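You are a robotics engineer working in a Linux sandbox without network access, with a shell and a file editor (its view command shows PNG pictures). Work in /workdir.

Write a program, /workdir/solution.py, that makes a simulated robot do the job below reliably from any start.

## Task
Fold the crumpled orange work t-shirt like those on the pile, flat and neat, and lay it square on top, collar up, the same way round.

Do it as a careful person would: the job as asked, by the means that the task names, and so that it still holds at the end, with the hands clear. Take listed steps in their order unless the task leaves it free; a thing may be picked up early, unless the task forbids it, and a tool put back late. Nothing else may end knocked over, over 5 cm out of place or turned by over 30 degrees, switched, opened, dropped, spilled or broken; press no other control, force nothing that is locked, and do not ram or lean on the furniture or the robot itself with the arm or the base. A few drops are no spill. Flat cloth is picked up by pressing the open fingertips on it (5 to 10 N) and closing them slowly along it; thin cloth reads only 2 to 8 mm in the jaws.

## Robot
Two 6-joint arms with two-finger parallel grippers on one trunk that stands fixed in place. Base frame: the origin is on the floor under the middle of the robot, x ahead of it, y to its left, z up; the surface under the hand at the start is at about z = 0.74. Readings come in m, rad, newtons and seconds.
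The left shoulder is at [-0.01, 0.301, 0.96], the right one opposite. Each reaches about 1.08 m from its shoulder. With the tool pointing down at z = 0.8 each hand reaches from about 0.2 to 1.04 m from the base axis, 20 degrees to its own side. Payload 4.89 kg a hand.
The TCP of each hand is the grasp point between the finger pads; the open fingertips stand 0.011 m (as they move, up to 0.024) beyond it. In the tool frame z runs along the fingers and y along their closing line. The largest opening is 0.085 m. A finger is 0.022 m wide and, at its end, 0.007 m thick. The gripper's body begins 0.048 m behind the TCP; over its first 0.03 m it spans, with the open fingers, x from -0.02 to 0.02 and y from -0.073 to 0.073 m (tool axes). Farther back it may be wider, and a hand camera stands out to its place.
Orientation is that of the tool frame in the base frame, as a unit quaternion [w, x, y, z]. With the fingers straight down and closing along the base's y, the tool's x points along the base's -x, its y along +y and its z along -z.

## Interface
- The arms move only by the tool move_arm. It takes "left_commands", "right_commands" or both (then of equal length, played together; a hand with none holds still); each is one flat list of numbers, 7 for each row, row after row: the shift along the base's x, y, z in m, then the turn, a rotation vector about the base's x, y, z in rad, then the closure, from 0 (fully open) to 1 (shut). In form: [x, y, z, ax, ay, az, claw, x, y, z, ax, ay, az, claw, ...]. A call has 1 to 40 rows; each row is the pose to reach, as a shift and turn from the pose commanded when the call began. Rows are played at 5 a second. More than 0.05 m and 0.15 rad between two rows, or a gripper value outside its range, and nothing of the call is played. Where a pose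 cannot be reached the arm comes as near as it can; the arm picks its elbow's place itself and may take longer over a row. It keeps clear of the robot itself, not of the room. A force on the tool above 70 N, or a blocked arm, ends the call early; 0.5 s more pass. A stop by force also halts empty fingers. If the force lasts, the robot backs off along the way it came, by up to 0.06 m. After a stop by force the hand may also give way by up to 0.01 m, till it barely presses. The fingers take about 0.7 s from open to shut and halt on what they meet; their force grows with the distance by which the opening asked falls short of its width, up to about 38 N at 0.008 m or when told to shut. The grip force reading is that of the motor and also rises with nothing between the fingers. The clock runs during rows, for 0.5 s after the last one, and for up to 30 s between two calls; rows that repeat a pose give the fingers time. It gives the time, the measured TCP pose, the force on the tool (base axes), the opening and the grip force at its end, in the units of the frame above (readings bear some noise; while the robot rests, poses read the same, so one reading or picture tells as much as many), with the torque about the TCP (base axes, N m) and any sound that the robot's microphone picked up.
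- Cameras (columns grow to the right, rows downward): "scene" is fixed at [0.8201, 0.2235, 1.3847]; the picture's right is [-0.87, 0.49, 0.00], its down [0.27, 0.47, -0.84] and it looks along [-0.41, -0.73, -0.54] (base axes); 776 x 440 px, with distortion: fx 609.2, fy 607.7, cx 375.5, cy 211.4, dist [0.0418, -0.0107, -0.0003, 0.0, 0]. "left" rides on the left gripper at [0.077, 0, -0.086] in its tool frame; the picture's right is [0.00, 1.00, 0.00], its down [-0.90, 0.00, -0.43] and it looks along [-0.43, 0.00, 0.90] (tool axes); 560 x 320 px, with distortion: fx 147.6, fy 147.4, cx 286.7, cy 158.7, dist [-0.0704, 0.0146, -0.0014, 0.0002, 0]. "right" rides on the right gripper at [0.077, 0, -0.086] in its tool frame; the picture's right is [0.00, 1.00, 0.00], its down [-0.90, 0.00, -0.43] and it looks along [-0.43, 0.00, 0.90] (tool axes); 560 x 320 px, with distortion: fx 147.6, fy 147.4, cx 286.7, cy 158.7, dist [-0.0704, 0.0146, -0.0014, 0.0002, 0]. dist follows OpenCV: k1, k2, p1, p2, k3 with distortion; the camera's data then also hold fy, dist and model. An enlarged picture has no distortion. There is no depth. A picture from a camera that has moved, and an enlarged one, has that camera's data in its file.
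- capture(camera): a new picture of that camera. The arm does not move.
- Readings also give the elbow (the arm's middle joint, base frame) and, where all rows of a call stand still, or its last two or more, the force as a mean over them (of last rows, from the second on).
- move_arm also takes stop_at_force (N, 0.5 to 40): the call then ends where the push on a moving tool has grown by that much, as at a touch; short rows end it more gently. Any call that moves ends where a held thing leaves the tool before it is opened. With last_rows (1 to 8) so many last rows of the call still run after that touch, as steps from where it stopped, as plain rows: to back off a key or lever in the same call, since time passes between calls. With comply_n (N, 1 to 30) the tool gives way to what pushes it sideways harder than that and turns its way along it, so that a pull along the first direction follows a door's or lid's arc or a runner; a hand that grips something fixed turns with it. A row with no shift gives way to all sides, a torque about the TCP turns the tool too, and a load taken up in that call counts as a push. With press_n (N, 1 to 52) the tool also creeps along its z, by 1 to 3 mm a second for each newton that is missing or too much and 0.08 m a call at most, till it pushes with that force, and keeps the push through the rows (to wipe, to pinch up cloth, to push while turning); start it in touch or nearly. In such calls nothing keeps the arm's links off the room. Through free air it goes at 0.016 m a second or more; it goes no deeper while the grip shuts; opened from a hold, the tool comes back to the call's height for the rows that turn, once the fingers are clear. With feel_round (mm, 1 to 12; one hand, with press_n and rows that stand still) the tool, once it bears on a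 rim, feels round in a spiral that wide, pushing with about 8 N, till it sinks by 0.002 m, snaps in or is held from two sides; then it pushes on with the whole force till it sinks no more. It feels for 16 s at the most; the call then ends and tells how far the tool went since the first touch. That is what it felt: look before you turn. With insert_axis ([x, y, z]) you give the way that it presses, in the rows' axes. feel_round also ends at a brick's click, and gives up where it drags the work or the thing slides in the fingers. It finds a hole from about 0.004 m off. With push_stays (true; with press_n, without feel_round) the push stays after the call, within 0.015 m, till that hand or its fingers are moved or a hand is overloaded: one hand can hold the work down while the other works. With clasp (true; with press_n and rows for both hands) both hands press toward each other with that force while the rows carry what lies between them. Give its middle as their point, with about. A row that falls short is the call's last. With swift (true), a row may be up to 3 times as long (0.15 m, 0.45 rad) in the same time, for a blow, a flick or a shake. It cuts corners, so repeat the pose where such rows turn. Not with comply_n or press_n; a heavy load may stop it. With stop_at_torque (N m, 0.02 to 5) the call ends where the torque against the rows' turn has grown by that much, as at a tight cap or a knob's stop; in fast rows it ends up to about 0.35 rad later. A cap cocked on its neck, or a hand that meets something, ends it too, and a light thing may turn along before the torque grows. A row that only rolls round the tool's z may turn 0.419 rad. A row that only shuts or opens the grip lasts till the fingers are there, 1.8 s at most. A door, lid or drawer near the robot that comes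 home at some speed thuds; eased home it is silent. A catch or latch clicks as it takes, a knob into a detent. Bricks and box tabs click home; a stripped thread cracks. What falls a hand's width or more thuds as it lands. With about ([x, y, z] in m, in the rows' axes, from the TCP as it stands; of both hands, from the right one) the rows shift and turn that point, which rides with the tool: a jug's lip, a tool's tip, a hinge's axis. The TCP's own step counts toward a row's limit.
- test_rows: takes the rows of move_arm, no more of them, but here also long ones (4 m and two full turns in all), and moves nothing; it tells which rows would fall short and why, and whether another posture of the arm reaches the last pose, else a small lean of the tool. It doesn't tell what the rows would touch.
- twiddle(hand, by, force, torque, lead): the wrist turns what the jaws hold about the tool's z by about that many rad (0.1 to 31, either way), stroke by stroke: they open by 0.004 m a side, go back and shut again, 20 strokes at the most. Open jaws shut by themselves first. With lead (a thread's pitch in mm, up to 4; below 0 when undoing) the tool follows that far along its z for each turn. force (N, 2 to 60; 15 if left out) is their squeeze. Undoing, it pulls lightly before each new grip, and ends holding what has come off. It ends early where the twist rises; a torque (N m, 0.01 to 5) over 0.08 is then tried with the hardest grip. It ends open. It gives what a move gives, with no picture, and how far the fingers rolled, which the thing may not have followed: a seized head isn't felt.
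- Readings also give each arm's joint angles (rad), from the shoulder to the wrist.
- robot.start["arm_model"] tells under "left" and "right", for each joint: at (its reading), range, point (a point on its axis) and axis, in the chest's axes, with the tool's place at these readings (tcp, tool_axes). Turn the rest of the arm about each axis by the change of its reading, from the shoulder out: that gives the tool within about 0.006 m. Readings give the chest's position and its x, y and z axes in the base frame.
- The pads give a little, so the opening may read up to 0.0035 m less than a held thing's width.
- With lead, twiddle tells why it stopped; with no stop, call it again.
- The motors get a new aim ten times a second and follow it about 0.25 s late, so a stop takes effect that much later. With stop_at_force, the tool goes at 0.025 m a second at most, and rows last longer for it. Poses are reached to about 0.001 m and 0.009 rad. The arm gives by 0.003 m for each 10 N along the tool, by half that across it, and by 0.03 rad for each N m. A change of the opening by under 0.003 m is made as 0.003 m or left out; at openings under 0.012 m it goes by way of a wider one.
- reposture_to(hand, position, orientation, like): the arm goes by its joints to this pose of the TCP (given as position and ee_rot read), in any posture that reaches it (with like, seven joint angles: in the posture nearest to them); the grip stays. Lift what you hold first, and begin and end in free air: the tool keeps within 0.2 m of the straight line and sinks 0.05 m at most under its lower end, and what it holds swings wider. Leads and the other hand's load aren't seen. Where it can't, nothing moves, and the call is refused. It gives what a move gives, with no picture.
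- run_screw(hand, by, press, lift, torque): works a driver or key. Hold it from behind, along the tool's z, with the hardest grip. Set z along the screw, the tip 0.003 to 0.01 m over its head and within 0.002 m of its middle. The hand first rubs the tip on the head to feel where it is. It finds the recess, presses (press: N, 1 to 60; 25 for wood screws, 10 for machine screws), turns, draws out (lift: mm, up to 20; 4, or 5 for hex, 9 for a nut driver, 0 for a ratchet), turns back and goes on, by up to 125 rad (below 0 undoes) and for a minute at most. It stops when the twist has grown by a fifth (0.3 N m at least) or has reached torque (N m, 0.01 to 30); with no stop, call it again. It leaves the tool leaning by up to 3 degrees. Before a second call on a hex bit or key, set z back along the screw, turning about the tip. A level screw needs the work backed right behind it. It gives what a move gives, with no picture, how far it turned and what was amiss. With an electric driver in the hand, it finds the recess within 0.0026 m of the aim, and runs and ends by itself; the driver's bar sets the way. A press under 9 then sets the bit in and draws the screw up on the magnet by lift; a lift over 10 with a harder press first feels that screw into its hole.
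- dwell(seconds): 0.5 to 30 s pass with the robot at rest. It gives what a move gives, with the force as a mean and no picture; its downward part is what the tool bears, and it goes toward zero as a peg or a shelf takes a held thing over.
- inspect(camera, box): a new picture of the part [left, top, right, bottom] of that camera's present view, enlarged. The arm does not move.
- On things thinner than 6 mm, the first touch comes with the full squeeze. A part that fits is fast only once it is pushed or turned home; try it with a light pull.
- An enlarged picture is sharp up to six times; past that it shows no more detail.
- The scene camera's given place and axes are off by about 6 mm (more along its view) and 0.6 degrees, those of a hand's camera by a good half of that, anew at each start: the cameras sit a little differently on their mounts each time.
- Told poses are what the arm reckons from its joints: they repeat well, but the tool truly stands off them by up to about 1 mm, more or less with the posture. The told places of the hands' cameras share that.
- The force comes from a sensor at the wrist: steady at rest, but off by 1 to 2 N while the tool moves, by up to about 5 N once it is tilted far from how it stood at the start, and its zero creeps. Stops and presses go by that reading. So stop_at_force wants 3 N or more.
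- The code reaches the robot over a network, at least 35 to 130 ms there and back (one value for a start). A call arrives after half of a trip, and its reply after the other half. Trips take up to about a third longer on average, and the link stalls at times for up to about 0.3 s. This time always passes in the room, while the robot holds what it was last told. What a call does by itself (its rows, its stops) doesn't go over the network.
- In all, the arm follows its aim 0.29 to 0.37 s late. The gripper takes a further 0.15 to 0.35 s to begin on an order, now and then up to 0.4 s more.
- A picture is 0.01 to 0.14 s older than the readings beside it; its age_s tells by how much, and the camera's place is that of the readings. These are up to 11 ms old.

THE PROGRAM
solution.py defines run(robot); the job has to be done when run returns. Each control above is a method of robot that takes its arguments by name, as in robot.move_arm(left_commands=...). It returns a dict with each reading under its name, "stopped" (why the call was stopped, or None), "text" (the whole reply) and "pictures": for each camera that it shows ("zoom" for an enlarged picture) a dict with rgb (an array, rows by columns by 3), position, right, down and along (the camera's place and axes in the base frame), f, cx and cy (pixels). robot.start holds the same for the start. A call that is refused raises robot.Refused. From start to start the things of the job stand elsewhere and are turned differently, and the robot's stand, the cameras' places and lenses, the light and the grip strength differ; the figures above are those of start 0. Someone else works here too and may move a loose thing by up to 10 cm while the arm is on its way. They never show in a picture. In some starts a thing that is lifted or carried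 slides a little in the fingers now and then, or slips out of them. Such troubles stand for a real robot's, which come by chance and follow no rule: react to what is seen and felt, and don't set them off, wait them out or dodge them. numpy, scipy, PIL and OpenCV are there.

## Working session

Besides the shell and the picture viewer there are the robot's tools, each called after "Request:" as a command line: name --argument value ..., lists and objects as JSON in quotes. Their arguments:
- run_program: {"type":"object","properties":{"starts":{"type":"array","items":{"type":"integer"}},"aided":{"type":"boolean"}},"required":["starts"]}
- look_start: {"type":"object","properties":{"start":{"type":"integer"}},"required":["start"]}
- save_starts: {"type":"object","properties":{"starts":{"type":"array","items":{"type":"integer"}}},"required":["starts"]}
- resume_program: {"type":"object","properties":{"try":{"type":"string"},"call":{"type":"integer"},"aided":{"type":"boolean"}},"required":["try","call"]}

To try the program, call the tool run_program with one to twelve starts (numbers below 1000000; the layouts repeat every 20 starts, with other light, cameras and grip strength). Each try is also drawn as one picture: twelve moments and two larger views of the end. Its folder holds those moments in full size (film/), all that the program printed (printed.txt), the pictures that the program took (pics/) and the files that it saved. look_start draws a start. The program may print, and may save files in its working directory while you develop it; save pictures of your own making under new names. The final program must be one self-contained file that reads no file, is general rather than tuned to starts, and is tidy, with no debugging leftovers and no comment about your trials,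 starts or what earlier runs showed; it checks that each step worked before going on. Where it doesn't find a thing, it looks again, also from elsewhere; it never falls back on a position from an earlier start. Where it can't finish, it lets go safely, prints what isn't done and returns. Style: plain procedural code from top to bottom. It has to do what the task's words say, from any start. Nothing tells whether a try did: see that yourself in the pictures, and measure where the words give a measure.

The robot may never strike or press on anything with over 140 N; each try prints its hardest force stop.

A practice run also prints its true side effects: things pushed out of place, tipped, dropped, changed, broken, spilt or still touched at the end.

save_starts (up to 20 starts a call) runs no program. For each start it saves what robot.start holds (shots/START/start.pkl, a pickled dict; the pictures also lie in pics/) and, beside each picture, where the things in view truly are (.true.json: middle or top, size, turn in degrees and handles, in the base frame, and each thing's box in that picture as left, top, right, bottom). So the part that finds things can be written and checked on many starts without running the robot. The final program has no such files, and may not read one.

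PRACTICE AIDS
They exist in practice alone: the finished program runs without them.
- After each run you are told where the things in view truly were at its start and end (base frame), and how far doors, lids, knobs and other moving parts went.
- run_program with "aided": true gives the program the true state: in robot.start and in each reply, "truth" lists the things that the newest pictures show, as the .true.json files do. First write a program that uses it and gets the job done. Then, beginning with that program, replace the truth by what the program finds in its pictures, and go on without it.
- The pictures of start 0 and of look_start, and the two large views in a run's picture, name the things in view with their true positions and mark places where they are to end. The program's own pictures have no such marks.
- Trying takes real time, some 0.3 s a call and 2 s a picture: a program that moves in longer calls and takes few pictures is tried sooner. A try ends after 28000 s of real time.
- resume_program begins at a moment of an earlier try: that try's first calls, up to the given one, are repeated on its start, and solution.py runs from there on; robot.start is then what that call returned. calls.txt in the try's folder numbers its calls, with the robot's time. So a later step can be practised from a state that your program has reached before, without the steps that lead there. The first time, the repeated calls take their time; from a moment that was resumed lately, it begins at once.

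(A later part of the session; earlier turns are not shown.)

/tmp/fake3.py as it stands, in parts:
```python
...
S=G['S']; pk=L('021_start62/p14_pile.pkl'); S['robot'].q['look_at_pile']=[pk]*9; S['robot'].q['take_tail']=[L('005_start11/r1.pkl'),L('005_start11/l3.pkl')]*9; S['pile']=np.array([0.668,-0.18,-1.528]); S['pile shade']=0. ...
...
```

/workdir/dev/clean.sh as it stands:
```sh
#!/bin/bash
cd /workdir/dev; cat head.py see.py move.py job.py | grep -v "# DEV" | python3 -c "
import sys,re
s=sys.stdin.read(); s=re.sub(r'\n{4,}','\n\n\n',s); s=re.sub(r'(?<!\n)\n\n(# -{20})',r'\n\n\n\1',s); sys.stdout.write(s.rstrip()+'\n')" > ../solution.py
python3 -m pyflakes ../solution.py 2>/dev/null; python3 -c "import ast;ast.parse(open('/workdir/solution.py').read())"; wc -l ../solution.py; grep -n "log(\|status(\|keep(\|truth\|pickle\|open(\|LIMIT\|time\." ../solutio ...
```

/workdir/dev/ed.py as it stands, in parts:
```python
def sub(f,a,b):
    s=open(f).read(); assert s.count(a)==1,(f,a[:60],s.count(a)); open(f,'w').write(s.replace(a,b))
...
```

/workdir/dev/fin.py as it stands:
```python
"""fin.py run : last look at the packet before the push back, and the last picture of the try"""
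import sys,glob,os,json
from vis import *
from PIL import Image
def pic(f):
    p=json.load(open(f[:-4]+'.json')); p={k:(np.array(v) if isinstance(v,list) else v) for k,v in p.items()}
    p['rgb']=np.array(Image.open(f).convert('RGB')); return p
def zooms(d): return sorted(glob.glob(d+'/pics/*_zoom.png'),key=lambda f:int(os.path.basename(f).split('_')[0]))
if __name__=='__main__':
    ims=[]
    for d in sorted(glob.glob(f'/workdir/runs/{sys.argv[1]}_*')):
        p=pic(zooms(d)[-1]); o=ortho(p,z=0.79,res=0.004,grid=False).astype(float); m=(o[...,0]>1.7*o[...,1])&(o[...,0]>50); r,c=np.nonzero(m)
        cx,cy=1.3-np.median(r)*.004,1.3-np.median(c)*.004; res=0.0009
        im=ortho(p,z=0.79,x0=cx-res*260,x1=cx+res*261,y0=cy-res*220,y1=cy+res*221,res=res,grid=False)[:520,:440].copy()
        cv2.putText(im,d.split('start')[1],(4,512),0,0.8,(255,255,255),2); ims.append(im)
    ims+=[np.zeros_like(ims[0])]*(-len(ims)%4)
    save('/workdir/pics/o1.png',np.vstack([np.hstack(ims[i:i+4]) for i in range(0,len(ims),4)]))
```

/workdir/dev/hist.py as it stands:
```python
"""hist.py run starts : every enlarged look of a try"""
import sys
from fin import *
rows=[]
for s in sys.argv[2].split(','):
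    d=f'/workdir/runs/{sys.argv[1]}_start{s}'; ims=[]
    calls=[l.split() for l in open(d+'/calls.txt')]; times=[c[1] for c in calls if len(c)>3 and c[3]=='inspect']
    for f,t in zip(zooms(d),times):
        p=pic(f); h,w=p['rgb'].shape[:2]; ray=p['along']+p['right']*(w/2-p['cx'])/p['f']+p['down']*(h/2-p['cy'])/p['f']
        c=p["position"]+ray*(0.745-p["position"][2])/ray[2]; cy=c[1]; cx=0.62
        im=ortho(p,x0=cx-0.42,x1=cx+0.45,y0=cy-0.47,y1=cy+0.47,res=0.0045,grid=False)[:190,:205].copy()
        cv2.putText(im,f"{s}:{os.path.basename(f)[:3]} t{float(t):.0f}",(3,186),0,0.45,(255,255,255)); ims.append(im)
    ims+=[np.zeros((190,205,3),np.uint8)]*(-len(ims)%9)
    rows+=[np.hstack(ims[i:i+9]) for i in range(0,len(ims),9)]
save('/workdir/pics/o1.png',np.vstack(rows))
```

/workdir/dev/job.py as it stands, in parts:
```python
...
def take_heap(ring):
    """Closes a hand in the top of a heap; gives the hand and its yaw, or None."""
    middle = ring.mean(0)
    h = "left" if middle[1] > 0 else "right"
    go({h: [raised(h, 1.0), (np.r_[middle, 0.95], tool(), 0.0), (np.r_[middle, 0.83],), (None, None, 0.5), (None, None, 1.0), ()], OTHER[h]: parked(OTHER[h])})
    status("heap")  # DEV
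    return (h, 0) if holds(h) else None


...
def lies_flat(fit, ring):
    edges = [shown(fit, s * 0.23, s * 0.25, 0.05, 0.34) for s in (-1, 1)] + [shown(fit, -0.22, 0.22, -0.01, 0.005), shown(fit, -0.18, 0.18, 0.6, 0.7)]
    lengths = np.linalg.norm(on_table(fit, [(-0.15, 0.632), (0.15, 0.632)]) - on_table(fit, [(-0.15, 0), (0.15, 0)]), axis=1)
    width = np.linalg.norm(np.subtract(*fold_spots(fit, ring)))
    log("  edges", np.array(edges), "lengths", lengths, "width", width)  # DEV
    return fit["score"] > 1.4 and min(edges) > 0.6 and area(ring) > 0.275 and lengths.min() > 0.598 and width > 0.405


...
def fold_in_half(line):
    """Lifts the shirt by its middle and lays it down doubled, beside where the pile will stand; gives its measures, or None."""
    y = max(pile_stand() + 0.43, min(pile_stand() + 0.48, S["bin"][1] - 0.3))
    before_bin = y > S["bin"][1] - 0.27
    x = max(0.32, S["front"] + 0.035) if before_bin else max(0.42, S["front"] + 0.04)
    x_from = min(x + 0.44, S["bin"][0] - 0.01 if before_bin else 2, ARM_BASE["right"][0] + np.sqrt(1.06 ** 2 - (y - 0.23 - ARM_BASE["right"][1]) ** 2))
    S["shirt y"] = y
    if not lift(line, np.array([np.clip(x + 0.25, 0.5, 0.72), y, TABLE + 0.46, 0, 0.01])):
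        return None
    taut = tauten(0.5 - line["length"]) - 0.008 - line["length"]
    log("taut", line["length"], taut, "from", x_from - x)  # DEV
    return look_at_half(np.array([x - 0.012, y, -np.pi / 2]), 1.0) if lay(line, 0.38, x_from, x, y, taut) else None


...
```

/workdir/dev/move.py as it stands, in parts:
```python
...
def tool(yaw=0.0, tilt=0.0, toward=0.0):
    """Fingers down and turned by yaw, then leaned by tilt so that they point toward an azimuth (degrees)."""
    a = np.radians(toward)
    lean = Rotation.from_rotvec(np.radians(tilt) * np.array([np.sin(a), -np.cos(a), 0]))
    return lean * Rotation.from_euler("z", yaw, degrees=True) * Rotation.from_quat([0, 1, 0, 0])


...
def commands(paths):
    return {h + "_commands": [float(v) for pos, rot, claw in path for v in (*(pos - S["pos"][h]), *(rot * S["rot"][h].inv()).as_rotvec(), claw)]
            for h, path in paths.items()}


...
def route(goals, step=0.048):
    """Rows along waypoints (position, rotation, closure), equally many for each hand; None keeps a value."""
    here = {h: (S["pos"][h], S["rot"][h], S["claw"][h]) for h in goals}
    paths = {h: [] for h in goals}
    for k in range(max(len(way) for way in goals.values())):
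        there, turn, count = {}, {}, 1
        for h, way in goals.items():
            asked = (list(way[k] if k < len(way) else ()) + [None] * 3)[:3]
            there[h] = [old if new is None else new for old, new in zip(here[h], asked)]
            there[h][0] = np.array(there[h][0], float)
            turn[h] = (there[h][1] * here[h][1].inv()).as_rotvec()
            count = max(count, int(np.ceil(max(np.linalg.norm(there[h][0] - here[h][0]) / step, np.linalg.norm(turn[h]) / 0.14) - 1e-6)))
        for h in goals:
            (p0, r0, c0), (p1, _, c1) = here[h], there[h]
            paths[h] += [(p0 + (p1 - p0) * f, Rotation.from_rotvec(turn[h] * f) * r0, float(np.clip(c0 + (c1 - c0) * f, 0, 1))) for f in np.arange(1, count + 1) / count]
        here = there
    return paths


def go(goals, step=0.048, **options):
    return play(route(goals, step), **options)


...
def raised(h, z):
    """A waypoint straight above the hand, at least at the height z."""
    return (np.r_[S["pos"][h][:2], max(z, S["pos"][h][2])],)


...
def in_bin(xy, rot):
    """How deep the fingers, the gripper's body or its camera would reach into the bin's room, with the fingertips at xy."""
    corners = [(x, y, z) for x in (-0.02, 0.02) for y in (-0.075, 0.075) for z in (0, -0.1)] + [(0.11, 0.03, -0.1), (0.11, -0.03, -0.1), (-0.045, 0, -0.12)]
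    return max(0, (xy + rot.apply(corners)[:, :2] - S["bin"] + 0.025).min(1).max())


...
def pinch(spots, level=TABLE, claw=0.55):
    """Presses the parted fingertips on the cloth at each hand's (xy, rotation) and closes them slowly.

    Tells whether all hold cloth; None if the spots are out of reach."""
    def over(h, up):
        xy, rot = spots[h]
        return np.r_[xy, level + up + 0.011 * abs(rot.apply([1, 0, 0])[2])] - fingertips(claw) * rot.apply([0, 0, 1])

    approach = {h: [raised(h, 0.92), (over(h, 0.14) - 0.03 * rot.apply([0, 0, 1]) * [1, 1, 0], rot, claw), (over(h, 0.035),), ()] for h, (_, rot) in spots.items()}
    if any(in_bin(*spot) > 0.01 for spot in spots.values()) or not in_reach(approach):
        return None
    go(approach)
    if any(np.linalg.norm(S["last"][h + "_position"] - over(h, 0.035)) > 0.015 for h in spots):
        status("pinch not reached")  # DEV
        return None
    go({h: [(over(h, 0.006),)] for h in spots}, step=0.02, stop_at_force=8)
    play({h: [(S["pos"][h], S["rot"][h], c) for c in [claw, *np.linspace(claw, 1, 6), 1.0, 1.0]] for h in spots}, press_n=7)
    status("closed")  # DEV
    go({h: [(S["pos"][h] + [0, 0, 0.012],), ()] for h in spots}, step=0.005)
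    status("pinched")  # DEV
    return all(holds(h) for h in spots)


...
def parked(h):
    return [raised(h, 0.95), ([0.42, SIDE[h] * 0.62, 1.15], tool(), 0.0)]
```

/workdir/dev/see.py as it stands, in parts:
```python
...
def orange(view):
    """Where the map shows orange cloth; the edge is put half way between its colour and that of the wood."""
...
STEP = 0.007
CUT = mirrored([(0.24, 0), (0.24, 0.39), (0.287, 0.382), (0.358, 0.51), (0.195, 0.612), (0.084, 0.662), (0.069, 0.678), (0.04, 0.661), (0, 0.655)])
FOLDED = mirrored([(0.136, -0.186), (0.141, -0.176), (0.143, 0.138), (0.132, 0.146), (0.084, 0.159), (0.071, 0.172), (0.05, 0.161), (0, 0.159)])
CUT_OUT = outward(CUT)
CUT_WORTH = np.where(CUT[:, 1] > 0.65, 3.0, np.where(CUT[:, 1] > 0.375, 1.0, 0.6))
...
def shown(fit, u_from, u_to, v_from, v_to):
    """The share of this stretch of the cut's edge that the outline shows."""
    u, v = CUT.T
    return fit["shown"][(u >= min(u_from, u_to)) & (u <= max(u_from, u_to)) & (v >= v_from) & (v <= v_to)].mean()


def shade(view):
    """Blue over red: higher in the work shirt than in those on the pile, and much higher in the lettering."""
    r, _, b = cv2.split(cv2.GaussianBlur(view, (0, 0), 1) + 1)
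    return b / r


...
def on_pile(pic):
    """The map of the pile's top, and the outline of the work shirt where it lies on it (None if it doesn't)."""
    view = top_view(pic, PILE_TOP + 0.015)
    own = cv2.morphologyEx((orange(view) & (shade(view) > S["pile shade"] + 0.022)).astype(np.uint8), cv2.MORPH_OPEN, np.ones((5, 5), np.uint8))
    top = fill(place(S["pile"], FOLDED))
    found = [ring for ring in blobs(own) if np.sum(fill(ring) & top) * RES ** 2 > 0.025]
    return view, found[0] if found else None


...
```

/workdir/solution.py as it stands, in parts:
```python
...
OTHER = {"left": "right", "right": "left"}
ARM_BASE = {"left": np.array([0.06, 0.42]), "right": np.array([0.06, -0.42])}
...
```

```bash
cd /workdir/dev; cp ../solution.py /tmp/pre.py; cat > e18.py <<'EOF'
from ed import *
sub('see.py','(0.358, 0.51), (0.195, 0.612), (0.084, 0.662), (0.069','(0.358, 0.51), (0.195, 0.612),\n                (0.084, 0.662), (0.069')
sub('see.py','(0.132, 0.146), (0.084, 0.159), (0.071','(0.132, 0.146),\n                   (0.084, 0.159), (0.071')
sub('see.py','''    own = cv2.morphologyEx((orange(view) & (shade(view) > S["pile shade"] + 0.022)).astype(np.uint8), cv2.MORPH_OPEN, np.ones((5, 5), np.uint8))
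''','''    own = orange(view) & (shade(view) > S["pile shade"] + 0.022)
    own = cv2.morphologyEx(own.astype(np.uint8), cv2.MORPH_OPEN, np.ones((5, 5), np.uint8))
''')
sub('move.py','''    return {h + "_commands": [float(v) for pos, rot, claw in path for v in (*(pos - S["pos"][h]), *(rot * S["rot"][h].inv()).as_rotvec(), claw)]
''','''    return {h + "_commands": [float(v) for pos, rot, claw in path
                              for v in (*(pos - S["pos"][h]), *(rot * S["rot"][h].inv()).as_rotvec(), claw)]
''')
sub('move.py','float(np.clip(c0 + (c1 - c0) * f, 0, 1))) for f in','float(np.clip(c0 + (c1 - c0) * f, 0, 1)))\n                         for f in')
sub('move.py','''for z in (0, -0.1)] + [(0.11, 0.03, -0.1),''','''for z in (0, -0.1)]
    corners += [(0.11, 0.03, -0.1),''')
sub('move.py','''(over(h, 0.035),), ()] for h, (_, rot) in spots.items()}''','''(over(h, 0.035),), ()]
                for h, (_, rot) in spots.items()}''')
sub('job.py','''    go({h: [raised(h, 1.0), (np.r_[middle, 0.95], tool(), 0.0), (np.r_[middle, 0.83],), (None, None, 0.5), (None, None, 1.0), ()], OTHER[h]: parked(OTHER[h])})
''','''    way = [raised(h, 1.0), (np.r_[middle, 0.95], tool(), 0.0), (np.r_[middle, 0.83],), (None, None, 0.5), (None, None, 1.0), ()]
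    go({h: way, OTHER[h]: parked(OTHER[h])})
''')
sub('job.py','''for s in (-1, 1)] + [shown(fit, -0.22, 0.22, -0.01, 0.005),''','''for s in (-1, 1)]
    edges += [shown(fit, -0.22, 0.22, -0.01, 0.005),''')
sub('job.py','''    x_from = min(x + 0.44, S["bin"][0] - 0.01 if before_bin else 2, ARM_BASE["right"][0] + np.sqrt(1.06 ** 2 - (y - 0.23 - ARM_BASE["right"][1]) ** 2))
''','''    reach = ARM_BASE["right"][0] + np.sqrt(1.06 ** 2 - (y - 0.23 - ARM_BASE["right"][1]) ** 2)
    x_from = min(x + 0.44, reach, S["bin"][0] - 0.01 if before_bin else reach)
''')
EOF
python3 e18.py; ./clean.sh; diff solution_v6.py ../solution.py; python3 /tmp/fake3.py | tail -4; awk 'length>140 {print FNR": "length}' ../solution.py; python3 meas.py 023 | cut -c1-150 | head -3; cp ../solution.py solution_v7.py
```

```text
1045 ../solution.py
15,16c15,16
< FOLD_AT = 0.313
< PATIENCE = 1800
---
> FOLD_AT = 0.311  # how far above the hem the shirt is halved
> PATIENCE = 2400  # seconds on the robot's clock
123,124c123,126
< CUT = mirrored([(0.24, 0), (0.24, 0.39), (0.287, 0.382), (0.358, 0.51), (0.195, 0.612), (0.084, 0.662), (0.069, 0.678), (0.04, 0.661), (0, 0.655)])
< FOLDED = mirrored([(0.136, -0.186), (0.141, -0.176), (0.143, 0.138), (0.132, 0.146), (0.084, 0.159), (0.071, 0.172), (0.05, 0.161), (0, 0.159)])
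---
> CUT = mirrored([(0.24, 0), (0.24, 0.39), (0.287, 0.382), (0.358, 0.51), (0.195, 0.612),
>                 (0.084, 0.662), (0.069, 0.678), (0.04, 0.661), (0, 0.655)])
> FOLDED = mirrored([(0.136, -0.186), (0.141, -0.176), (0.143, 0.138), (0.132, 0.146),
>                    (0.084, 0.159), (0.071, 0.172), (0.05, 0.161), (0, 0.159)])
309,310c311,313
<     flaws = [abs(length - 0.364) / 0.019, (0.24 - side) / 0.06, (0.033 - collar) / 0.011, (1 - shown(fit, -0.11, 0.11, 0.64, 0.7)) / 0.4,
<              rough / 0.006, creased(view, chest) / 6e-4, abs(unplace(pose, letters)[:, 0].mean()) / 0.03]
---
>     flaws = [abs(length - 0.363) / 0.015, (0.24 - side) / 0.06, rough / 0.006,
>              (0.033 - collar) / 0.011, (1 - shown(fit, -0.11, 0.11, 0.64, 0.7)) / 0.4,
>              creased(view, chest) / 6e-4, abs(unplace(pose, letters)[:, 0].mean()) / 0.03]
321c324,325
<     own = cv2.morphologyEx((orange(view) & (shade(view) > S["pile shade"] + 0.022)).astype(np.uint8), cv2.MORPH_OPEN, np.ones((5, 5), np.uint8))
---
>     own = orange(view) & (shade(view) > S["pile shade"] + 0.022)
>     own = cv2.morphologyEx(own.astype(np.uint8), cv2.MORPH_OPEN, np.ones((5, 5), np.uint8))
357c361
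<               "its collar is out of shape": abs(np.ptp(u[tips]) - 0.15) > 0.023 - 2 * margin or np.ptp(v[tips]) > 0.018,
---
>               "its collar is out of shape": abs(np.ptp(u[tips]) - 0.147) > 0.025 - 1.5 * margin or np.ptp(v[tips]) > 0.018,
406c410,411
<     return {h + "_commands": [float(v) for pos, rot, claw in path for v in (*(pos - S["pos"][h]), *(rot * S["rot"][h].inv()).as_rotvec(), claw)]
---
>     return {h + "_commands": [float(v) for pos, rot, claw in path
>                               for v in (*(pos - S["pos"][h]), *(rot * S["rot"][h].inv()).as_rotvec(), claw)]
443c448,449
<             paths[h] += [(p0 + (p1 - p0) * f, Rotation.from_rotvec(turn[h] * f) * r0, float(np.clip(c0 + (c1 - c0) * f, 0, 1))) for f in np.arange(1, count + 1) / count]
---
>             paths[h] += [(p0 + (p1 - p0) * f, Rotation.from_rotvec(turn[h] * f) * r0, float(np.clip(c0 + (c1 - c0) * f, 0, 1)))
>                          for f in np.arange(1, count + 1) / count]
486c492,493
<     corners = [(x, y, z) for x in (-0.02, 0.02) for y in (-0.075, 0.075) for z in (0, -0.1)] + [(0.11, 0.03, -0.1), (0.11, -0.03, -0.1), (-0.045, 0, -0.12)]
---
>     corners = [(x, y, z) for x in (-0.02, 0.02) for y in (-0.075, 0.075) for z in (0, -0.1)]
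>     corners += [(0.11, 0.03, -0.1), (0.11, -0.03, -0.1), (-0.045, 0, -0.12)]
518c525,526
<     approach = {h: [raised(h, 0.92), (over(h, 0.14) - 0.03 * rot.apply([0, 0, 1]) * [1, 1, 0], rot, claw), (over(h, 0.035),), ()] for h, (_, rot) in spots.items()}
---
>     approach = {h: [raised(h, 0.92), (over(h, 0.14) - 0.03 * rot.apply([0, 0, 1]) * [1, 1, 0], rot, claw), (over(h, 0.035),), ()]
>                 for h, (_, rot) in spots.items()}
701c709,710
<     go({h: [raised(h, 1.0), (np.r_[middle, 0.95], tool(), 0.0), (np.r_[middle, 0.83],), (None, None, 0.5), (None, None, 1.0), ()], OTHER[h]: parked(OTHER[h])})
---
>     way = [raised(h, 1.0), (np.r_[middle, 0.95], tool(), 0.0), (np.r_[middle, 0.83],), (None, None, 0.5), (None, None, 1.0), ()]
>     go({h: way, OTHER[h]: parked(OTHER[h])})
850c859,860
<     edges = [shown(fit, s * 0.23, s * 0.25, 0.05, 0.34) for s in (-1, 1)] + [shown(fit, -0.22, 0.22, -0.01, 0.005), shown(fit, -0.18, 0.18, 0.6, 0.7)]
---
>     edges = [shown(fit, s * 0.23, s * 0.25, 0.05, 0.34) for s in (-1, 1)]
>     edges += [shown(fit, -0.22, 0.22, -0.01, 0.005), shown(fit, -0.18, 0.18, 0.6, 0.7)]
874c884,885
<     x_from = min(x + 0.44, S["bin"][0] - 0.01 if before_bin else 2, ARM_BASE["right"][0] + np.sqrt(1.06 ** 2 - (y - 0.23 - ARM_BASE["right"][1]) ** 2))
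---
>     reach = ARM_BASE["right"][0] + np.sqrt(1.06 ** 2 - (y - 0.23 - ARM_BASE["right"][1]) ** 2)
>     x_from = min(x + 0.44, reach, S["bin"][0] - 0.01 if before_bin else reach)
928c939
<     v = (near + far - half["length"]) / 2 + 0.007 + 0.04 * (S["pile"][0] - 0.6)
---
>     v = (near + far - half["length"]) / 2 + 0.006 + 0.025 * (S["pile"][0] - 0.6)
1001c1012,1013
<         sides = clean_sides(fit, ring) if spreads < 5 and area(ring) > (0.22 if spreads else 0.17) else []
---
>         worth_spreading = spreads < (3 if front_up else 5) and area(ring) > (0.22 if spreads else 0.17)
>         sides = clean_sides(fit, ring) if worth_spreading else []
stack -> ['it is not on the pile'] 212
Not done: it is not on the pile.
take_off_pile -> True 237
True
100 pile [ 0.62  -0.224 -1.509] edges L,R,fold,collar [4, 3, -19, 10] size [7, -9] far [5, 5, -11, -3] min [-5, 1, -21, 12] stick 8 collar [1, 144] cr
101 pile [ 0.579 -0.275 -1.557] edges L,R,fold,collar [2, 1, -11, 9] size [3, -2] far [3, 12, -9, -2] min [-8, -10, -19, 12] stick 11 collar [-4, 144]
102 pile [ 0.672 -0.184 -1.537] edges L,R,fold,collar [-5, 5, -12, 6] size [1, -6] far [-5, 9, -10, -2] min [-7, -2, -20, -5] stick 3 collar [-22, 170
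```

```bash
cd /workdir; cmp solution.py dev/solution_v7.py && echo same; wc -l solution.py; python3 -c "import ast;ast.parse(open('solution.py').read())"; diff dev/solution_v6.py solution.py | head -150
```

```text
same
1045 solution.py
15,16c15,16
< FOLD_AT = 0.313
< PATIENCE = 1800
---
> FOLD_AT = 0.311  # how far above the hem the shirt is halved
> PATIENCE = 2400  # seconds on the robot's clock
123,124c123,126
< CUT = mirrored([(0.24, 0), (0.24, 0.39), (0.287, 0.382), (0.358, 0.51), (0.195, 0.612), (0.084, 0.662), (0.069, 0.678), (0.04, 0.661), (0, 0.655)])
< FOLDED = mirrored([(0.136, -0.186), (0.141, -0.176), (0.143, 0.138), (0.132, 0.146), (0.084, 0.159), (0.071, 0.172), (0.05, 0.161), (0, 0.159)])
---
> CUT = mirrored([(0.24, 0), (0.24, 0.39), (0.287, 0.382), (0.358, 0.51), (0.195, 0.612),
>                 (0.084, 0.662), (0.069, 0.678), (0.04, 0.661), (0, 0.655)])
> FOLDED = mirrored([(0.136, -0.186), (0.141, -0.176), (0.143, 0.138), (0.132, 0.146),
>                    (0.084, 0.159), (0.071, 0.172), (0.05, 0.161), (0, 0.159)])
309,310c311,313
<     flaws = [abs(length - 0.364) / 0.019, (0.24 - side) / 0.06, (0.033 - collar) / 0.011, (1 - shown(fit, -0.11, 0.11, 0.64, 0.7)) / 0.4,
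<              rough / 0.006, creased(view, chest) / 6e-4, abs(unplace(pose, letters)[:, 0].mean()) / 0.03]
---
>     flaws = [abs(length - 0.363) / 0.015, (0.24 - side) / 0.06, rough / 0.006,
>              (0.033 - collar) / 0.011, (1 - shown(fit, -0.11, 0.11, 0.64, 0.7)) / 0.4,
>              creased(view, chest) / 6e-4, abs(unplace(pose, letters)[:, 0].mean()) / 0.03]
321c324,325
<     own = cv2.morphologyEx((orange(view) & (shade(view) > S["pile shade"] + 0.022)).astype(np.uint8), cv2.MORPH_OPEN, np.ones((5, 5), np.uint8))
---
>     own = orange(view) & (shade(view) > S["pile shade"] + 0.022)
>     own = cv2.morphologyEx(own.astype(np.uint8), cv2.MORPH_OPEN, np.ones((5, 5), np.uint8))
357c361
<               "its collar is out of shape": abs(np.ptp(u[tips]) - 0.15) > 0.023 - 2 * margin or np.ptp(v[tips]) > 0.018,
---
>               "its collar is out of shape": abs(np.ptp(u[tips]) - 0.147) > 0.025 - 1.5 * margin or np.ptp(v[tips]) > 0.018,
406c410,411
<     return {h + "_commands": [float(v) for pos, rot, claw in path for v in (*(pos - S["pos"][h]), *(rot * S["rot"][h].inv()).as_rotvec(), claw)]
---
>     return {h + "_commands": [float(v) for pos, rot, claw in path
>                               for v in (*(pos - S["pos"][h]), *(rot * S["rot"][h].inv()).as_rotvec(), claw)]
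443c448,449
<             paths[h] += [(p0 + (p1 - p0) * f, Rotation.from_rotvec(turn[h] * f) * r0, float(np.clip(c0 + (c1 - c0) * f, 0, 1))) for f in np.arange(1, count + 1) / count]
---
>             paths[h] += [(p0 + (p1 - p0) * f, Rotation.from_rotvec(turn[h] * f) * r0, float(np.clip(c0 + (c1 - c0) * f, 0, 1)))
>                          for f in np.arange(1, count + 1) / count]
486c492,493
<     corners = [(x, y, z) for x in (-0.02, 0.02) for y in (-0.075, 0.075) for z in (0, -0.1)] + [(0.11, 0.03, -0.1), (0.11, -0.03, -0.1), (-0.045, 0, -0.12)]
---
>     corners = [(x, y, z) for x in (-0.02, 0.02) for y in (-0.075, 0.075) for z in (0, -0.1)]
>     corners += [(0.11, 0.03, -0.1), (0.11, -0.03, -0.1), (-0.045, 0, -0.12)]
518c525,526
<     approach = {h: [raised(h, 0.92), (over(h, 0.14) - 0.03 * rot.apply([0, 0, 1]) * [1, 1, 0], rot, claw), (over(h, 0.035),), ()] for h, (_, rot) in spots.items()}
---
>     approach = {h: [raised(h, 0.92), (over(h, 0.14) - 0.03 * rot.apply([0, 0, 1]) * [1, 1, 0], rot, claw), (over(h, 0.035),), ()]
>                 for h, (_, rot) in spots.items()}
701c709,710
<     go({h: [raised(h, 1.0), (np.r_[middle, 0.95], tool(), 0.0), (np.r_[middle, 0.83],), (None, None, 0.5), (None, None, 1.0), ()], OTHER[h]: parked(OTHER[h])})
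---
>     way = [raised(h, 1.0), (np.r_[middle, 0.95], tool(), 0.0), (np.r_[middle, 0.83],), (None, None, 0.5), (None, None, 1.0), ()]
>     go({h: way, OTHER[h]: parked(OTHER[h])})
850c859,860
<     edges = [shown(fit, s * 0.23, s * 0.25, 0.05, 0.34) for s in (-1, 1)] + [shown(fit, -0.22, 0.22, -0.01, 0.005), shown(fit, -0.18, 0.18, 0.6, 0.7)]
---
>     edges = [shown(fit, s * 0.23, s * 0.25, 0.05, 0.34) for s in (-1, 1)]
>     edges += [shown(fit, -0.22, 0.22, -0.01, 0.005), shown(fit, -0.18, 0.18, 0.6, 0.7)]
874c884,885
<     x_from = min(x + 0.44, S["bin"][0] - 0.01 if before_bin else 2, ARM_BASE["right"][0] + np.sqrt(1.06 ** 2 - (y - 0.23 - ARM_BASE["right"][1]) ** 2))
---
>     reach = ARM_BASE["right"][0] + np.sqrt(1.06 ** 2 - (y - 0.23 - ARM_BASE["right"][1]) ** 2)
>     x_from = min(x + 0.44, reach, S["bin"][0] - 0.01 if before_bin else reach)
928c939
<     v = (near + far - half["length"]) / 2 + 0.007 + 0.04 * (S["pile"][0] - 0.6)
---
>     v = (near + far - half["length"]) / 2 + 0.006 + 0.025 * (S["pile"][0] - 0.6)
1001c1012,1013
<         sides = clean_sides(fit, ring) if spreads < 5 and area(ring) > (0.22 if spreads else 0.17) else []
---
>         worth_spreading = spreads < (3 if front_up else 5) and area(ring) > (0.22 if spreads else 0.17)
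>         sides = clean_sides(fit, ring) if worth_spreading else []
```

Request:
run_program --starts '[112,113,114,115,116,117,118,119,120,121]'

```text
start 112: the program ran to its end; ended at 288 s after 104 calls; force stops 0; side effects: none; picture: runs/024_start112/film.png
truly, at the start (base frame, m): orange work t-shirt middle [0.558, -0.267, 0.781], its own corners (two of the hem, then the upper outer ends) [[0.417, -0.244, 0.742], [0.556, -0.249, 0.741], [0.485, -0.356, 0.743], [0.478, -0.199, 0.741]], the middle of its top edge [0.698, -0.255, 0.749], 13% lying open; folded orange t-shirt middle [0.57, -0.674, 0.769], turned -89.0 degrees; folded orange t-shirt middle [0.576, -0.682, 0.749], turned -91.0 degrees
truly, at the end (base frame, m): orange work t-shirt middle [0.55, -0.676, 0.789], its own corners (two of the hem, then the upper outer ends) [[0.667, -0.646, 0.781], [0.674, -0.728, 0.788], [0.601, -0.64, 0.786], [0.599, -0.719, 0.78]], the middle of its top edge [0.739, -0.668, 0.781], 31% lying open; folded orange t-shirt middle [0.572, -0.676, 0.769], turned -87.0 degrees; folded orange t-shirt middle [0.578, -0.672, 0.749], turned -89.0 degrees
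The shirt lies folded on the pile.

start 113: the program ran to its end; ended at 1632 s after 577 calls; force stops 0; side effects: none; picture: runs/024_start113/film.png
truly, at the start (base frame, m): orange work t-shirt middle [0.547, 0.16, 0.781], its own corners (two of the hem, then the upper outer ends) [[0.43, 0.243, 0.742], [0.552, 0.178, 0.741], [0.441, 0.113, 0.743], [0.504, 0.257, 0.741]], the middle of its top edge [0.677, 0.109, 0.749], 13% lying open; folded orange t-shirt middle [0.57, -0.374, 0.769], turned -89.0 degrees; folded orange t-shirt middle [0.576, -0.382, 0.749], turned -91.0 degrees
truly, at the end (base frame, m): orange work t-shirt middle [0.556, -0.38, 0.79], its own corners (two of the hem, then the upper outer ends) [[0.671, -0.365, 0.781], [0.709, -0.463, 0.78], [0.605, -0.346, 0.792], [0.619, -0.426, 0.78]], the middle of its top edge [0.746, -0.362, 0.781], 30% lying open
The shirt lies folded on the pile.

start 114: the program ran to its end; ended at 318 s after 116 calls; force stops 0; side effects: none; picture: runs/024_start114/film.png
truly, at the start (base frame, m): orange work t-shirt middle [0.548, 0.072, 0.781], its own corners (two of the hem, then the upper outer ends) [[0.406, 0.087, 0.742], [0.545, 0.09, 0.741], [0.48, -0.021, 0.743], [0.465, 0.135, 0.741]], the middle of its top edge [0.687, 0.092, 0.749], 13% lying open; folded orange t-shirt middle [0.62, -0.424, 0.769], turned -89.0 degrees; folded orange t-shirt middle [0.626, -0.432, 0.749], turned -91.0 degrees
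truly, at the end (base frame, m): orange work t-shirt middle [0.611, -0.43, 0.79], its own corners (two of the hem, then the upper outer ends) [[0.735, -0.386, 0.783], [0.749, -0.484, 0.782], [0.662, -0.388, 0.797], [0.643, -0.451, 0.78]], the middle of its top edge [0.796, -0.41, 0.781], 30% lying open
The shirt lies folded on the pile.

start 115: the program ran to its end; ended at 1359 s after 492 calls; force stops 0; side effects: none; picture: runs/024_start115/film.png
truly, at the start (base frame, m): orange work t-shirt middle [0.619, -0.033, 0.781], its own corners (two of the hem, then the upper outer ends) [[0.476, -0.029, 0.742], [0.614, -0.015, 0.741], [0.557, -0.131, 0.743], [0.53, 0.024, 0.741]], the middle of its top edge [0.756, -0.003, 0.749], 13% lying open; folded orange t-shirt middle [0.67, -0.474, 0.769], turned -89.0 degrees
truly, at the end (base frame, m): orange work t-shirt middle [0.665, -0.504, 0.789], its own corners (two of the hem, then the upper outer ends) [[0.785, -0.449, 0.784], [0.803, -0.566, 0.792], [0.723, -0.469, 0.784], [0.729, -0.556, 0.78]], the middle of its top edge [0.85, -0.484, 0.782], 30% lying open
The shirt lies folded on the pile.

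start 116: the program ran to its end; ended at 582 s after 211 calls; force stops 0; side effects: none; picture: runs/024_start116/film.png
truly, at the start (base frame, m): orange work t-shirt middle [0.499, -0.054, 0.781], its own corners (two of the hem, then the upper outer ends) [[0.357, -0.068, 0.742], [0.492, -0.037, 0.741], [0.451, -0.159, 0.743], [0.404, -0.009, 0.741]], the middle of its top edge [0.631, -0.006, 0.749], 13% lying open; folded orange t-shirt middle [0.57, -0.474, 0.769], turned -89.0 degrees; folded orange t-shirt middle [0.576, -0.482, 0.749], turned -91.0 degrees
truly, at the end (base frame, m): orange work t-shirt middle [0.565, -0.477, 0.789], its own corners (two of the hem, then the upper outer ends) [[0.698, -0.409, 0.781], [0.696, -0.515, 0.789], [0.614, -0.424, 0.784], [0.628, -0.507, 0.78]], the middle of its top edge [0.753, -0.474, 0.781], 31% lying open; folded orange t-shirt middle [0.574, -0.473, 0.769], turned -85.0 degrees
The shirt lies folded on the pile.

start 117: the program ran to its end; ended at 309 s after 116 calls; force stops 0; side effects: none; picture: runs/024_start117/film.png
truly, at the start (base frame, m): orange work t-shirt middle [0.646, 0.049, 0.781], its own corners (two of the hem, then the upper outer ends) [[0.506, 0.075, 0.742], [0.644, 0.067, 0.741], [0.571, -0.038, 0.743], [0.567, 0.118, 0.741]], the middle of its top edge [0.786, 0.058, 0.749], 13% lying open; folded orange t-shirt middle [0.67, -0.474, 0.769], turned -89.0 degrees; folded orange t-shirt middle [0.676, -0.482, 0.749], turned -91.0 degrees
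truly, at the end (base frame, m): orange work t-shirt middle [0.661, -0.492, 0.788], its own corners (two of the hem, then the upper outer ends) [[0.808, -0.427, 0.781], [0.805, -0.534, 0.781], [0.71, -0.439, 0.785], [0.686, -0.513, 0.78]], the middle of its top edge [0.844, -0.487, 0.781], 30% lying open
The shirt lies folded on the pile.

start 118: the program ran to its end; ended at 1146 s after 438 calls; force stops 0; side effects: none; picture: runs/024_start118/film.png
truly, at the start (base frame, m): orange work t-shirt middle [0.386, -0.004, 0.781], its own corners (two of the hem, then the upper outer ends) [[0.273, 0.083, 0.742], [0.393, 0.013, 0.741], [0.279, -0.048, 0.743], [0.348, 0.093, 0.741]], the middle of its top edge [0.515, -0.061, 0.749], 13% lying open; folded orange t-shirt middle [0.47, -0.474, 0.769], turned -89.0 degrees; folded orange t-shirt middle [0.476, -0.482, 0.749], turned -91.0 degrees
truly, at the end (base frame, m): orange work t-shirt middle [0.456, -0.478, 0.789], its own corners (two of the hem, then the upper outer ends) [[0.58, -0.424, 0.781], [0.597, -0.52, 0.781], [0.505, -0.431, 0.793], [0.512, -0.522, 0.78]], the middle of its top edge [0.641, -0.466, 0.781], 30% lying open; folded orange t-shirt middle [0.473, -0.475, 0.769], turned -86.0 degrees; folded orange t-shirt middle [0.478, -0.47, 0.749], turned -88.0 degrees
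The shirt lies folded on the pile.

start 119: the program ran to its end; ended at 701 s after 253 calls; force stops 0; side effects: none; picture: runs/024_start119/film.png
truly, at the start (base frame, m): orange work t-shirt middle [0.764, -0.24, 0.781], its own corners (two of the hem, then the upper outer ends) [[0.622, -0.223, 0.742], [0.761, -0.222, 0.741], [0.695, -0.332, 0.743], [0.681, -0.176, 0.741]], the middle of its top edge [0.904, -0.222, 0.749], 13% lying open
truly, at the end (base frame, m): orange work t-shirt middle [0.718, -0.716, 0.791], its own corners (two of the hem, then the upper outer ends) [[0.826, -0.688, 0.781], [0.849, -0.745, 0.788], [0.783, -0.662, 0.796], [0.768, -0.728, 0.783]], the middle of its top edge [0.901, -0.711, 0.781], 29% lying open
The shirt lies folded on the pile.

start 120: the program ran to its end; ended at 427 s after 155 calls; force stops 0; side effects: none; picture: runs/024_start120/film.png
truly, at the start (base frame, m): orange work t-shirt middle [0.573, -0.493, 0.781], its own corners (two of the hem, then the upper outer ends) [[0.433, -0.467, 0.742], [0.571, -0.475, 0.741], [0.497, -0.58, 0.743], [0.494, -0.423, 0.741]], the middle of its top edge [0.713, -0.484, 0.749], 13% lying open
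truly, at the end (base frame, m): orange work t-shirt middle [0.614, -0.948, 0.789], its own corners (two of the hem, then the upper outer ends) [[0.743, -0.898, 0.783], [0.733, -1.002, 0.784], [0.662, -0.916, 0.784], [0.681, -1.008, 0.78]], the middle of its top edge [0.8, -0.943, 0.781], 30% lying open
The shirt lies folded on the pile.

start 121: the program ran to its end; ended at 423 s after 155 calls; force stops 0; side effects: none; picture: runs/024_start121/film.png
truly, at the start (base frame, m): orange work t-shirt middle [0.497, 0.231, 0.781], its own corners (two of the hem, then the upper outer ends) [[0.357, 0.261, 0.742], [0.495, 0.249, 0.741], [0.419, 0.146, 0.743], [0.42, 0.303, 0.741]], the middle of its top edge [0.637, 0.236, 0.749], 13% lying open; folded orange t-shirt middle [0.57, -0.274, 0.769], turned -89.0 degrees; folded orange t-shirt middle [0.576, -0.282, 0.749], turned -91.0 degrees
truly, at the end (base frame, m): orange work t-shirt middle [0.544, -0.274, 0.79], its own corners (two of the hem, then the upper outer ends) [[0.673, -0.259, 0.781], [0.659, -0.349, 0.788], [0.594, -0.242, 0.788], [0.587, -0.333, 0.78]], the middle of its top edge [0.729, -0.27, 0.781], 29% lying open
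The shirt lies folded on the pile.
```

```bash
cd /workdir/dev; python3 fin.py 024; cp /workdir/pics/o1.png /workdir/pics/fin024.png; python3 meas.py 024; cp /workdir/pics/o1.png /workdir/pics/meas024.png; python3 hist.py 024 112,113,114,115,116,117,118,119,120,121 | tail -150
```

```text
112 pile [ 0.565 -0.273 -1.532] edges L,R,fold,collar [6, 7, 7, -2] size [13, 5] far [7, 7, 13, -10] min [2, 4, 2, -4] stick 5 collar [-2, 148] creases [0.9 0.7] looks after 2
113 pile [ 0.568 -0.272 -1.512] edges L,R,fold,collar [2, 3, -1, 1] size [5, 0] far [2, 9, 5, -7] min [-1, -2, -5, -3] stick 6 collar [-5, 142] creases [0.  2.7] looks after 2
114 pile [ 0.616 -0.236 -1.514] edges L,R,fold,collar [1, 7, -8, 0] size [9, -8] far [3, 9, -2, -5] min [-3, 3, -9, 0] stick 6 collar [-13, 145] creases [2.6 4. ] looks after 2
115 pile [ 0.667 -0.194 -1.509] edges L,R,fold,collar [-4, 16, -6, 5] size [11, -1] far [-4, 18, -2, -7] min [-7, 13, -8, 5] stick 4 collar [-11, 140] creases [0.  0.2] looks after 2
116 pile [ 0.567 -0.271 -1.509] edges L,R,fold,collar [6, 3, -10, 8] size [9, -1] far [7, 9, -1, -6] min [5, 0, -13, 7] stick 8 collar [7, 142] creases [0. 0.] looks after 2
117 pile [ 0.666 -0.188 -1.515] edges L,R,fold,collar [0, 11, -7, -4] size [11, -11] far [1, 12, -2, -14] min [-2, 9, -10, -11] stick 5 collar [3, 145] creases [0.  1.4] looks after 2
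118 pile [ 0.473 -0.335 -1.521] edges L,R,fold,collar [4, 1, -2, -4] size [5, -6] far [6, 5, 2, -13] min [3, -3, -6, -4] stick 4 collar [-3, 150] creases [0. 0.] looks after 2
119 pile [ 0.721 -0.125 -1.531] edges L,R,fold,collar [4, -3, -15, 3] size [1, -12] far [5, 1, -8, -9] min [1, -8, -18, 1] stick 8 collar [3, 142] creases [0.  3.7] looks after 2
120 pile [ 0.62  -0.235 -1.555] edges L,R,fold,collar [-4, 5, -5, 4] size [2, -1] far [-3, 10, -4, -7] min [-10, 2, -7, 5] stick 5 collar [-7, 144] creases [1.2 1.3] looks after 2
121 pile [ 0.57  -0.276 -1.561] edges L,R,fold,collar [4, 0, 4, -10] size [4, -6] far [4, -1, 13, -20] min [0, -5, 0, -11] stick 9 collar [-8, 144] creases [2.2 0.9] looks after 2
```

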